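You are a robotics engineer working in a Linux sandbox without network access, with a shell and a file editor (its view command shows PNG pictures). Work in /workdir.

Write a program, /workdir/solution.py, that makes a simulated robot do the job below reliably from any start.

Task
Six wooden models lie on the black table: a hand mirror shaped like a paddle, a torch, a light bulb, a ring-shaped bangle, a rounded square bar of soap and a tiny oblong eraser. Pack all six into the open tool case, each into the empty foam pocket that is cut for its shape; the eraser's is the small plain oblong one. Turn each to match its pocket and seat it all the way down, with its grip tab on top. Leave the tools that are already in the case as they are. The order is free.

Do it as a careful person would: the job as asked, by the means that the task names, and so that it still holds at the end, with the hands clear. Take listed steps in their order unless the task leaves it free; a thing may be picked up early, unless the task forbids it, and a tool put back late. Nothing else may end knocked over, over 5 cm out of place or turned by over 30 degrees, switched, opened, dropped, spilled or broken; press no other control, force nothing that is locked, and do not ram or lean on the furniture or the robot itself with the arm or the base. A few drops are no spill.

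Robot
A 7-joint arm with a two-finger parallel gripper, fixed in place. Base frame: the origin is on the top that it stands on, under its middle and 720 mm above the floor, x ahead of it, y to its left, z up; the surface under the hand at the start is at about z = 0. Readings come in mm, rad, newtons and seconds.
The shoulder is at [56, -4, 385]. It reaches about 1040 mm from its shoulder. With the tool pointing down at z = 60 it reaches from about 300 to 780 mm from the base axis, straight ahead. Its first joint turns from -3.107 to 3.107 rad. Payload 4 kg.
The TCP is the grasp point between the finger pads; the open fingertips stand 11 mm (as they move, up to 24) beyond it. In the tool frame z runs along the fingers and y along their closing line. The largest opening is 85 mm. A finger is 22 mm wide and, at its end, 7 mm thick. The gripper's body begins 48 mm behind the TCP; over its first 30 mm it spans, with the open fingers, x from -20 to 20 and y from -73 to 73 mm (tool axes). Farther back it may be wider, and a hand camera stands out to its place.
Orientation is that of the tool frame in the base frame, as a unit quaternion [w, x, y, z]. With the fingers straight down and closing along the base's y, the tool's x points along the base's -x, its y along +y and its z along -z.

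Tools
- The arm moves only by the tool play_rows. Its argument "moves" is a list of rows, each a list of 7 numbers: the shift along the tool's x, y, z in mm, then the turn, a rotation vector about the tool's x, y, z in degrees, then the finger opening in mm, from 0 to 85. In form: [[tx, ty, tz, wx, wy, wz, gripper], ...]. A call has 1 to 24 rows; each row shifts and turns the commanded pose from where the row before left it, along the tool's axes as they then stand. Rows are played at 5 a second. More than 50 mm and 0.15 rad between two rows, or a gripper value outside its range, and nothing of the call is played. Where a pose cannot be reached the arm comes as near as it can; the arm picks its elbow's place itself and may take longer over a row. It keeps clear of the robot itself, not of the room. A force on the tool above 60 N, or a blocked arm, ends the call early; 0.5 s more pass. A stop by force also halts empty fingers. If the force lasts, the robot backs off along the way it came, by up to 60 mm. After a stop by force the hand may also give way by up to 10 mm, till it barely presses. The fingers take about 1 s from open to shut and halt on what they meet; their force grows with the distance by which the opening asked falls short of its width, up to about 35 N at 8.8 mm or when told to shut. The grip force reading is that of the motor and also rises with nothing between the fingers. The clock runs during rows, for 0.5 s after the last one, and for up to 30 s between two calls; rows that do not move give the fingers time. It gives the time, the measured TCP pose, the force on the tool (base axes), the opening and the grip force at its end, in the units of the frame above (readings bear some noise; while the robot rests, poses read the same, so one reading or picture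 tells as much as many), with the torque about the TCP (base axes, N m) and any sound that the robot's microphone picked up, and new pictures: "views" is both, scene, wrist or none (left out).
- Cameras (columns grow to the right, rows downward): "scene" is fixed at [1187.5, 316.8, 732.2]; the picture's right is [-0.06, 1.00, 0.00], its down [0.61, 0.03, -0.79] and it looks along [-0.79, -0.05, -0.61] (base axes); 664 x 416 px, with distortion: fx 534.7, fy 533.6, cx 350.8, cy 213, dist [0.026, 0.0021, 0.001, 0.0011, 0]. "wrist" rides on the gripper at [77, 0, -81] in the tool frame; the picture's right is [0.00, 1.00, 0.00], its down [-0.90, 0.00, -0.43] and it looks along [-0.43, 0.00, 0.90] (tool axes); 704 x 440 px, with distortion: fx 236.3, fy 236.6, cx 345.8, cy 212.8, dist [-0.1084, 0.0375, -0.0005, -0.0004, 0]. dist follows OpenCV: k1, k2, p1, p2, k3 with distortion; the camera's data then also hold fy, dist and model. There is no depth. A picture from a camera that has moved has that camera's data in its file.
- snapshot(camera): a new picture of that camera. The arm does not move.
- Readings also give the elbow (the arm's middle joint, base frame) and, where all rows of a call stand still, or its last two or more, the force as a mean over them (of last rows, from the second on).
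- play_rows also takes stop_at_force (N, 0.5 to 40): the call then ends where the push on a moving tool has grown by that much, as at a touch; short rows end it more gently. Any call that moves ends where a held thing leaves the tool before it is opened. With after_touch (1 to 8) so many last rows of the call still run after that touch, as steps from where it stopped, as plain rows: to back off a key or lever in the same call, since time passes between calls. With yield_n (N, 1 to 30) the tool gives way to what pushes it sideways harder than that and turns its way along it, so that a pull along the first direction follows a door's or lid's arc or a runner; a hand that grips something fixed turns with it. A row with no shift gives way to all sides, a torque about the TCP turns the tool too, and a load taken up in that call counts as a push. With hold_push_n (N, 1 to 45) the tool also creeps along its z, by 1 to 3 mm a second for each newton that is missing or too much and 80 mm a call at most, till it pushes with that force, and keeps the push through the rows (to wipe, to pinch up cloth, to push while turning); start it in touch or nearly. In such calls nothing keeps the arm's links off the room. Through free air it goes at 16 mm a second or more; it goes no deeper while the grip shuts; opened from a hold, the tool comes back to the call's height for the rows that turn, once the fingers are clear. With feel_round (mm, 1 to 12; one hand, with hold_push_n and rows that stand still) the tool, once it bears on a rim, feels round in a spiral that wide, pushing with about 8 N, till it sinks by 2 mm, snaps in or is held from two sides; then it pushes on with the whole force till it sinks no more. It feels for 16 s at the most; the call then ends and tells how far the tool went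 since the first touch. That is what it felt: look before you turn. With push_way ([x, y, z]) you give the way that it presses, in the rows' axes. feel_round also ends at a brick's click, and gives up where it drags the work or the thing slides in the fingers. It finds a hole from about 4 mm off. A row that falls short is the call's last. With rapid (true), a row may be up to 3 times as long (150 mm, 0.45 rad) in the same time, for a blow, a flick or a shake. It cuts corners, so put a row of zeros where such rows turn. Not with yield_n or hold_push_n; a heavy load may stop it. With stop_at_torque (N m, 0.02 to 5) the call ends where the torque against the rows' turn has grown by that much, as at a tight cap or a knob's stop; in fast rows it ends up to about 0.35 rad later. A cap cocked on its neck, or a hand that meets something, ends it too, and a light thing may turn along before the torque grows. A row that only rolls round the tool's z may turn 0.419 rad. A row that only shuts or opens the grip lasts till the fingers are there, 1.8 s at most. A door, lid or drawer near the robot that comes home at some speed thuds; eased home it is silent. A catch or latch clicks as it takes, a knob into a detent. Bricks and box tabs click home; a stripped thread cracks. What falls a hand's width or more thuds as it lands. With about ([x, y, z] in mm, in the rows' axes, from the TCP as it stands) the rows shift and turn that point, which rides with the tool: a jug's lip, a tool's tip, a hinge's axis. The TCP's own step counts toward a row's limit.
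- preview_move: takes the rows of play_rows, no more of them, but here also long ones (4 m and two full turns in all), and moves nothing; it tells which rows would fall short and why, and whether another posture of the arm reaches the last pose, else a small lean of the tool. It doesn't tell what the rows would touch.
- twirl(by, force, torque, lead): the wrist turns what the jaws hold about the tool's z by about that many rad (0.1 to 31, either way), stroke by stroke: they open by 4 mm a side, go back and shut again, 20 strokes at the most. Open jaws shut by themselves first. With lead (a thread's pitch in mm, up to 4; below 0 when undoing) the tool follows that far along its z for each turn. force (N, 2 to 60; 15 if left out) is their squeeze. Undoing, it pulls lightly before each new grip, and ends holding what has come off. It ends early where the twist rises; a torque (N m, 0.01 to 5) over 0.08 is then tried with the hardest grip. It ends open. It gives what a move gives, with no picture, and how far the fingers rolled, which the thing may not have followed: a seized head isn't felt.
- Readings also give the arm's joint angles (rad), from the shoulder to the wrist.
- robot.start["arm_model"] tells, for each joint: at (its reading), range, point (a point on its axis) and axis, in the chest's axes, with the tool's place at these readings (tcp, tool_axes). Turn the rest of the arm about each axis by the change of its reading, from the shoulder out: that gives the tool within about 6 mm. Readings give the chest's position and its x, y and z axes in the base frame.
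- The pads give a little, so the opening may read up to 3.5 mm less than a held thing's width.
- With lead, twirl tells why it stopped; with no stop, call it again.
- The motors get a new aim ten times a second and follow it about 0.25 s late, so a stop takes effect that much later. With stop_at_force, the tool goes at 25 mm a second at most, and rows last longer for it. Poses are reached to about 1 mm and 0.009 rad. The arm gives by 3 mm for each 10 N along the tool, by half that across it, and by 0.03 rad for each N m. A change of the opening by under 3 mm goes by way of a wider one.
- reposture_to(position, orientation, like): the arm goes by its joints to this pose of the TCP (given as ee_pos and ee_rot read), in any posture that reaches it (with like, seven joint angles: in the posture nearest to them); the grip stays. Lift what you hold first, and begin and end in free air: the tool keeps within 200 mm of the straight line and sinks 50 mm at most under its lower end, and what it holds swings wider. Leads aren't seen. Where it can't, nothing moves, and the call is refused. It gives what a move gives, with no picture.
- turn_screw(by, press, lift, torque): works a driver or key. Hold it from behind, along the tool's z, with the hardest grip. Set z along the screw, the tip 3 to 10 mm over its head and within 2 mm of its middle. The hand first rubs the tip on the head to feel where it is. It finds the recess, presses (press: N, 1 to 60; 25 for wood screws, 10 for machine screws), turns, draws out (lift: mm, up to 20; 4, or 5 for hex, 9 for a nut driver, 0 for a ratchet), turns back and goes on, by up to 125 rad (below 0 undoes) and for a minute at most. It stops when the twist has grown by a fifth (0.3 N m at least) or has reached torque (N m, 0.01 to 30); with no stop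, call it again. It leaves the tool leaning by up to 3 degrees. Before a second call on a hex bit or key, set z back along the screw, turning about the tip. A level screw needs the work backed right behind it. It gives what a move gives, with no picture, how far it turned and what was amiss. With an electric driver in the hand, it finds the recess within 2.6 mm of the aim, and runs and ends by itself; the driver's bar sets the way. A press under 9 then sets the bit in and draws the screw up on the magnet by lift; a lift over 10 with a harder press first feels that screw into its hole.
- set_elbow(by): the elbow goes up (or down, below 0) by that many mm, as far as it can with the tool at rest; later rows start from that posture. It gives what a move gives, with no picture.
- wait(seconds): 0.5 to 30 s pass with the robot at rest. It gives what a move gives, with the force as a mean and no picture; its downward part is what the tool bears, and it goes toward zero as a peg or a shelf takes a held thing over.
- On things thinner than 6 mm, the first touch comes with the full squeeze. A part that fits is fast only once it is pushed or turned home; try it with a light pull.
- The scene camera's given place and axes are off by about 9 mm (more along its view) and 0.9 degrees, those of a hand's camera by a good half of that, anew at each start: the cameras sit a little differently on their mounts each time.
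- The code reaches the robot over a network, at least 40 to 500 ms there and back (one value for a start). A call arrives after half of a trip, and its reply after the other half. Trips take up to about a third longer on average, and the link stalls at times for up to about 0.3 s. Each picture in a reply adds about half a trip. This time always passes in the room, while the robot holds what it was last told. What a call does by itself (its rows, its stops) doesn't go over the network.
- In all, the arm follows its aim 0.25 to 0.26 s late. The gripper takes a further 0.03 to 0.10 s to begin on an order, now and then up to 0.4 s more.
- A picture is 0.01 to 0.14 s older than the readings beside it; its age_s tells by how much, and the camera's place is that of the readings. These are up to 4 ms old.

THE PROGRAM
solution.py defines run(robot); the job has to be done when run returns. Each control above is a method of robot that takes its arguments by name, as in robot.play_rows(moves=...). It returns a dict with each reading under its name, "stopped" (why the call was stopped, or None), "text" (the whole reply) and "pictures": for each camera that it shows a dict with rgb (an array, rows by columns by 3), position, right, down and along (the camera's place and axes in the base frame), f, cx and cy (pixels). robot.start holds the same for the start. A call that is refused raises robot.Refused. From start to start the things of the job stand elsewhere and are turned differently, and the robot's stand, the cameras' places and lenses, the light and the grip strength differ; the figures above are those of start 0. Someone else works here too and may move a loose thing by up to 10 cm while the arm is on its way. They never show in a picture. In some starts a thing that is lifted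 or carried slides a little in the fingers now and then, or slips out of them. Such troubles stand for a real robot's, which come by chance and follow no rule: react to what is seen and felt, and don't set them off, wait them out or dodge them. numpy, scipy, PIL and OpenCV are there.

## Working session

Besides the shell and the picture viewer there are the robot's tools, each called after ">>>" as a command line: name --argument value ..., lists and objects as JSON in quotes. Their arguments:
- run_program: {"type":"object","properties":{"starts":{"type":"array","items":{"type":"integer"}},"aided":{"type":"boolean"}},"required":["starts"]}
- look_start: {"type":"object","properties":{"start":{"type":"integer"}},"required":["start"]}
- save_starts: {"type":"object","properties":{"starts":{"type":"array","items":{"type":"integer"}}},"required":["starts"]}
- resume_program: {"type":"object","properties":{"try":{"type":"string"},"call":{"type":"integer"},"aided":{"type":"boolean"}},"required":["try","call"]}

Start 0 reads:
time_s: 0.0
ee_pos: [475.5, -20.3, 426.8]
ee_rot: [0.0, 0.001, 1.0, 0.0]
wrist_force: [0.3, -0.3, -1.0]
ft_torque: [-0.03, 0.0, -0.01]
finger_gap: 85.1
finger_force: 0.1
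joint angles: [-0.855, 0.628, -1.447, 1.466, 0.623, 1.583, 2.587]
elbow: [211.0, -188.4, 728.1]
chest position: [-0.1, -0.0, 384.7]
chest axes: [[1.0, -0.0002, 0.0], [0.0002, 1.0, 0.0], [0.0, 0.0, 1.0]]
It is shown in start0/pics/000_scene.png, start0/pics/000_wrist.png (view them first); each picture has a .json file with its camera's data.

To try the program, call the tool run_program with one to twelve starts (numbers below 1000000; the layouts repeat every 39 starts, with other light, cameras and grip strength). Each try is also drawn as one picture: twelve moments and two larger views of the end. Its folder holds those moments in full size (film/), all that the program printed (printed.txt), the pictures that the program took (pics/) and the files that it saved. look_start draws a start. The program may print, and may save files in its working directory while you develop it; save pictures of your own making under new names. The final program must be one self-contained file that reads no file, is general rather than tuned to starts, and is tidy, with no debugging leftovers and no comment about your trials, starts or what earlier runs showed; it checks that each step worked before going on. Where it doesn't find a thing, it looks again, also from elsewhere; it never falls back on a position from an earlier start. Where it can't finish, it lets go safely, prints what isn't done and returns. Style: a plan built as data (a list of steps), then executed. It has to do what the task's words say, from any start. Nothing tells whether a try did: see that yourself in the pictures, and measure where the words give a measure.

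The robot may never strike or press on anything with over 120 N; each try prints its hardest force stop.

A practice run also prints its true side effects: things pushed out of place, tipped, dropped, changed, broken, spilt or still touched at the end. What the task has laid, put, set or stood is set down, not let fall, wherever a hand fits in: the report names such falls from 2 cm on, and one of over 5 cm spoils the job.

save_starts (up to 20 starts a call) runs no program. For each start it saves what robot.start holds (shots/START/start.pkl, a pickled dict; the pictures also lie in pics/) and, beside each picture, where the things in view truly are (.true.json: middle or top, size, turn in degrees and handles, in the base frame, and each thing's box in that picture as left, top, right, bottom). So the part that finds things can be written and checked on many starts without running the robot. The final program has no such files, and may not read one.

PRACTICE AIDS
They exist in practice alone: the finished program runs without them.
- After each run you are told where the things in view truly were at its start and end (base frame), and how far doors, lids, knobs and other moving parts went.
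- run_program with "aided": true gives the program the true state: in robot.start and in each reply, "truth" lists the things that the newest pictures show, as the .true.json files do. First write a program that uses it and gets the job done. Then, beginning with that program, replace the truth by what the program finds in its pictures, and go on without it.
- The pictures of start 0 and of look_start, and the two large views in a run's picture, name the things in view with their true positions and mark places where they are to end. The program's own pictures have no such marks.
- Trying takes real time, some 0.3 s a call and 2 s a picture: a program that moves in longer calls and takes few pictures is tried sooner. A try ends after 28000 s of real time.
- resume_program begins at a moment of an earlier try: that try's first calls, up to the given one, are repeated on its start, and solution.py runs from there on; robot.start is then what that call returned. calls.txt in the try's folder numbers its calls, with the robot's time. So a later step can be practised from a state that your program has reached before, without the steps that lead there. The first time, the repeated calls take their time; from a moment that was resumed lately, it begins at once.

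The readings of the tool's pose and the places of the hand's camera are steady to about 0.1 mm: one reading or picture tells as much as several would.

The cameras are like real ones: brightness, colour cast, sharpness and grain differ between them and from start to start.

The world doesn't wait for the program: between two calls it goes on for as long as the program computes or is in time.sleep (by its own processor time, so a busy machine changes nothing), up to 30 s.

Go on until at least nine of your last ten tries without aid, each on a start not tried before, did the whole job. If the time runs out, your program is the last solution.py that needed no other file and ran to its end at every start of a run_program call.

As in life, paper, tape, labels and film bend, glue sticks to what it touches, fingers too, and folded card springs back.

```bash
cd /workdir; ls -laR . | head -50; cat start0/pics/*.json; nproc; free -g; python -c "import cv2,sys,scipy,numpy;print(cv2.__version__,sys.version,scipy.__version__,numpy.__version__)"; pip list 2>/dev/null
```

```text
.:
total 16
drwxr-xr-x  4 agent agent 4096 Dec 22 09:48 .
drwxr-xr-x 22 root  root  4096 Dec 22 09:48 ..
drwxr-xr-x  2 agent agent 4096 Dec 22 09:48 pics
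drwxr-xr-x  3 agent agent 4096 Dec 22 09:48 start0

./pics:
total 8
drwxr-xr-x 2 agent agent 4096 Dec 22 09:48 .
drwxr-xr-x 4 agent agent 4096 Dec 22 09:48 ..

./start0:
total 12
drwxr-xr-x 3 agent agent 4096 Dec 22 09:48 .
drwxr-xr-x 4 agent agent 4096 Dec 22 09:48 ..
drwxr-xr-x 2 agent agent 4096 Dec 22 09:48 pics

./start0/pics:
total 804
drwxr-xr-x 2 agent agent   4096 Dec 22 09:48 .
drwxr-xr-x 3 agent agent   4096 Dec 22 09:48 ..
-rw-r--r-- 1 agent agent    270 Jan  1  1970 000_scene.json
-rw-r--r-- 1 agent agent 379245 Jan  1  1970 000_scene.png
-rw-r--r-- 1 agent agent    265 Jan  1  1970 000_wrist.json
-rw-r--r-- 1 agent agent 424286 Jan  1  1970 000_wrist.png
{"position": [1187.5, 316.8, 732.2], "right": [-0.057, 0.9984, 0.0], "down": [0.6064, 0.0346, -0.7944], "along": [-0.7931, -0.0453, -0.6074], "f": 534.7, "cx": 350.8, "cy": 213.0, "fy": 533.6, "dist": [0.026, 0.0021, 0.001, 0.0011, 0], "model": "radial", "age_s": 0.065}{"position": [399.3, -20.1, 508.4], "right": [0.0, 1.0, 0.0004], "down": [0.9028, -0.0002, 0.43], "along": [0.43, 0.0004, -0.9028], "f": 236.3, "cx": 345.8, "cy": 212.8, "fy": 236.6, "dist": [-0.1084, 0.0375, -0.0005, -0.0004, 0], "model": "radial", "age_s": 0.042}2
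               total        used        free      shared  buff/cache   available
Mem:               3           0           3           0           0           3
Swap:              0           0           0
4.12.0 3.13.15 (main, Aug  5 2026, 12:25:43) [GCC 15.3.0] 1.16.1 2.3.5
```

View /workdir/start0/pics/000_scene.png

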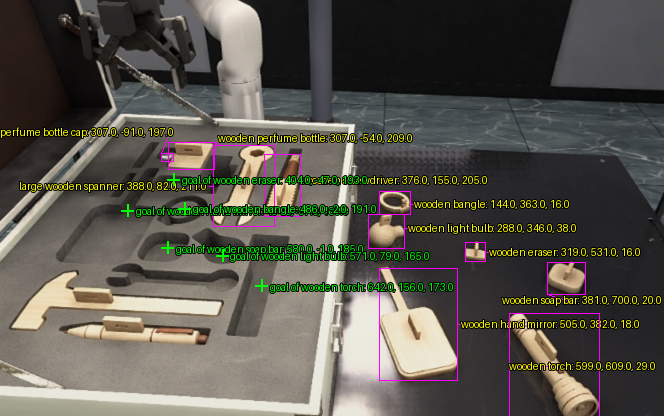

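View /workdir/start0/pics/000_wrist.png

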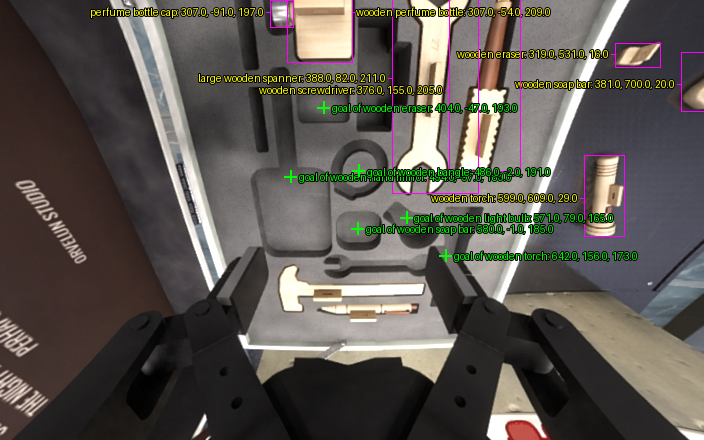

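>>> save_starts --starts '[0,1,2,3,4,5,6,7,8,9,10,11,12,13,14,15,16,17,18,19]'

```text
shots/0: start.pkl, pics/000_scene.true.json, pics/000_wrist.true.json
shots/1: start.pkl, pics/000_scene.true.json, pics/000_wrist.true.json
shots/2: start.pkl, pics/000_scene.true.json, pics/000_wrist.true.json
shots/3: start.pkl, pics/000_scene.true.json, pics/000_wrist.true.json
shots/4: start.pkl, pics/000_scene.true.json, pics/000_wrist.true.json
shots/5: start.pkl, pics/000_scene.true.json, pics/000_wrist.true.json
shots/6: start.pkl, pics/000_scene.true.json, pics/000_wrist.true.json
shots/7: start.pkl, pics/000_scene.true.json, pics/000_wrist.true.json
shots/8: start.pkl, pics/000_scene.true.json, pics/000_wrist.true.json
shots/9: start.pkl, pics/000_scene.true.json, pics/000_wrist.true.json
shots/10: start.pkl, pics/000_scene.true.json, pics/000_wrist.true.json
shots/11: start.pkl, pics/000_scene.true.json, pics/000_wrist.true.json
shots/12: start.pkl, pics/000_scene.true.json, pics/000_wrist.true.json
shots/13: start.pkl, pics/000_scene.true.json, pics/000_wrist.true.json
shots/14: start.pkl, pics/000_scene.true.json, pics/000_wrist.true.json
shots/15: start.pkl, pics/000_scene.true.json, pics/000_wrist.true.json
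shots/16: start.pkl, pics/000_scene.true.json, pics/000_wrist.true.json
shots/17: start.pkl, pics/000_scene.true.json, pics/000_wrist.true.json
shots/18: start.pkl, pics/000_scene.true.json, pics/000_wrist.true.json
shots/19: start.pkl, pics/000_scene.true.json, pics/000_wrist.true.json
```

```bash
cd /workdir; ls -R shots | head -30; cat shots/0/pics/*.true.json
```

```text
shots:
0
1
10
11
12
13
14
15
16
17
18
19
2
3
4
5
6
7
8
9

shots/0:
pics
start.pkl

shots/0/pics:
000_scene.json
000_scene.png
000_scene.true.json
{"time_s": 0.0, "things": [{"name": "wooden hand mirror", "centre": [505.0, 382.0, 18.0], "size": [260.0, 104.0, 36.0], "yaw": 18.0, "tilt": 0, "foot_top_z": [0.0, 36.0], "box": [379, 268, 457, 380]}, {"name": "mirror pocket", "top": [494.0, -97.0, 189.0], "size": [266.0, 110.0], "yaw": 0.0}, {"name": "wooden bangle", "centre": [144.0, 363.0, 16.0], "size": [67.0, 79.0, 32.0], "yaw": 130.0, "tilt": 0, "foot_top_z": [0.0, 32.0], "box": [379, 191, 410, 214]}, {"name": "bangle pocket", "top": [486.0, -2.0, 191.0], "size": [74.0, 85.0], "yaw": 60.0}, {"name": "wooden eraser", "centre": [319.0, 531.0, 16.0], "size": [40.0, 24.0, 31.0], "yaw": 84.0, "tilt": 0, "foot_top_z": [0.0, 31.0], "box": [465, 242, 485, 261]}, {"name": "eraser pocket", "top": [404.0, -47.0, 193.0], "size": [46.0, 30.0], "yaw": -90.0}, {"name": "wooden soap bar", "centre": [381.0, 700.0, 20.0], "size": [62.0, 62.0, 39.0], "yaw": -30.0, "tilt": 0, "foot_top_z": [0.0, 39.0], "box": [547, 262, 585, 294]}, {"name": "soap pocket", "top": [580.0, -1.0, 185.0], "size": [68.0, 68.0], "yaw": -90.0}, {"name": "wooden light bulb", "centre": [288.0, 346.0, 38.0], "size": [88.0, 56.0, 77.0], "yaw": 133.0, "tilt": 2, "foot_top_z": [-1.0, 78.0], "box": [368, 214, 404, 248]}, {"name": "bulb pocket", "top":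 [571.0, 79.0, 165.0], "size": [96.0, 62.0], "yaw": -128.0}, {"name": "wooden torch", "centre": [599.0, 609.0, 29.0], "size": [200.0, 53.0, 58.0], "yaw": 18.0, "tilt": 0, "foot_top_z": [0.0, 58.0], "box": [509, 313, 599, 423]}, {"name": "torch pocket", "top": [642.0, 156.0, 173.0], "size": [204.0, 59.0], "yaw": 180.0}, {"name": "large wooden spanner", "centre": [388.0, 82.0, 211.0], "size": [261.0, 67.0, 37.0], "yaw": 1.0, "tilt": 0, "foot_top_z": [193.0, 230.0], "box": [213, 145, 274, 226]}, {"name": "wooden perfume bottle", "centre": [307.0, -54.0, 209.0], "size": [48.0, 94.0, 83.0], "yaw": 92.0, "tilt": 90, "foot_top_z": [185.0, 233.0], "box": [168, 142, 214, 169]}, {"name": "perfume bottle cap", "centre": [307.0, -91.0, 197.0], "size": [24.0, 24.0, 19.0], "yaw": 90.0, "tilt": 90, "foot_top_z": [185.0, 208.0], "box": [161, 153, 173, 161]}, {"name": "wooden screwdriver", "centre": [376.0, 155.0, 205.0], "size": [217.0, 41.0, 53.0], "yaw": 180.0, "tilt": 0, "foot_top_z": [179.0, 232.0], "box": [264, 154, 300, 216]}]}{"time_s": 0.0, "things": [{"name": "wooden hand mirror", "centre": [505.0, 382.0, 18.0], "size": [260.0, 104.0, 36.0], "yaw": 18.0, "tilt": 0, "foot_top_z": [0.0, 36.0]}, {"name": "mirror pocket", "top": [494.0, -97.0, 189.0], "size": [266.0, 110.0], "yaw": 0.0}, {"name": "wooden bangle", "centre": [144.0, 363.0, 16.0], "size": [67.0, 79.0, 32.0], "yaw": 130.0, "tilt": 0, "foot_top_z": [0.0, 32.0]}, {"name": "bangle pocket", "top": [486.0, -2.0, 191.0], "size": [74.0, 85.0], "yaw": 60.0}, {"name": "wooden eraser", "centre": [319.0, 531.0, 16.0], "size": [40.0, 24.0, 31.0], "yaw": 84.0, "tilt": 0, "foot_top_z": [0.0, 31.0], "box": [615, 43, 660, 67]}, {"name": "eraser pocket", "top": [404.0, -47.0, 193.0], "size": [46.0, 30.0], "yaw": -90.0}, {"name": "wooden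 soap bar", "centre": [381.0, 700.0, 20.0], "size": [62.0, 62.0, 39.0], "yaw": -30.0, "tilt": 0, "foot_top_z": [0.0, 39.0], "box": [681, 52, 789, 111]}, {"name": "soap pocket", "top": [580.0, -1.0, 185.0], "size": [68.0, 68.0], "yaw": -90.0}, {"name": "wooden light bulb", "centre": [288.0, 346.0, 38.0], "size": [88.0, 56.0, 77.0], "yaw": 133.0, "tilt": 2, "foot_top_z": [-1.0, 78.0]}, {"name": "bulb pocket", "top": [571.0, 79.0, 165.0], "size": [96.0, 62.0], "yaw": -128.0}, {"name": "wooden torch", "centre": [599.0, 609.0, 29.0], "size": [200.0, 53.0, 58.0], "yaw": 18.0, "tilt": 0, "foot_top_z": [0.0, 58.0], "box": [584, 155, 624, 236]}, {"name": "torch pocket", "top": [642.0, 156.0, 173.0], "size": [204.0, 59.0], "yaw": 180.0}, {"name": "large wooden spanner", "centre": [388.0, 82.0, 211.0], "size": [261.0, 67.0, 37.0], "yaw": 1.0, "tilt": 0, "foot_top_z": [193.0, 230.0], "box": [392, -37, 478, 193]}, {"name": "wooden perfume bottle", "centre": [307.0, -54.0, 209.0], "size": [48.0, 94.0, 83.0], "yaw": 92.0, "tilt": 90, "foot_top_z": [185.0, 233.0], "box": [287, -37, 352, 62]}, {"name": "perfume bottle cap", "centre": [307.0, -91.0, 197.0], "size": [24.0, 24.0, 19.0], "yaw": 90.0, "tilt": 90, "foot_top_z": [185.0, 208.0], "box": [270, 0, 293, 27]}, {"name": "wooden screwdriver", "centre": [376.0, 155.0, 205.0], "size": [217.0, 41.0, 53.0], "yaw": 180.0, "tilt": 0, "foot_top_z": [179.0, 232.0], "box": [449, -35, 520, 171]}]}
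```

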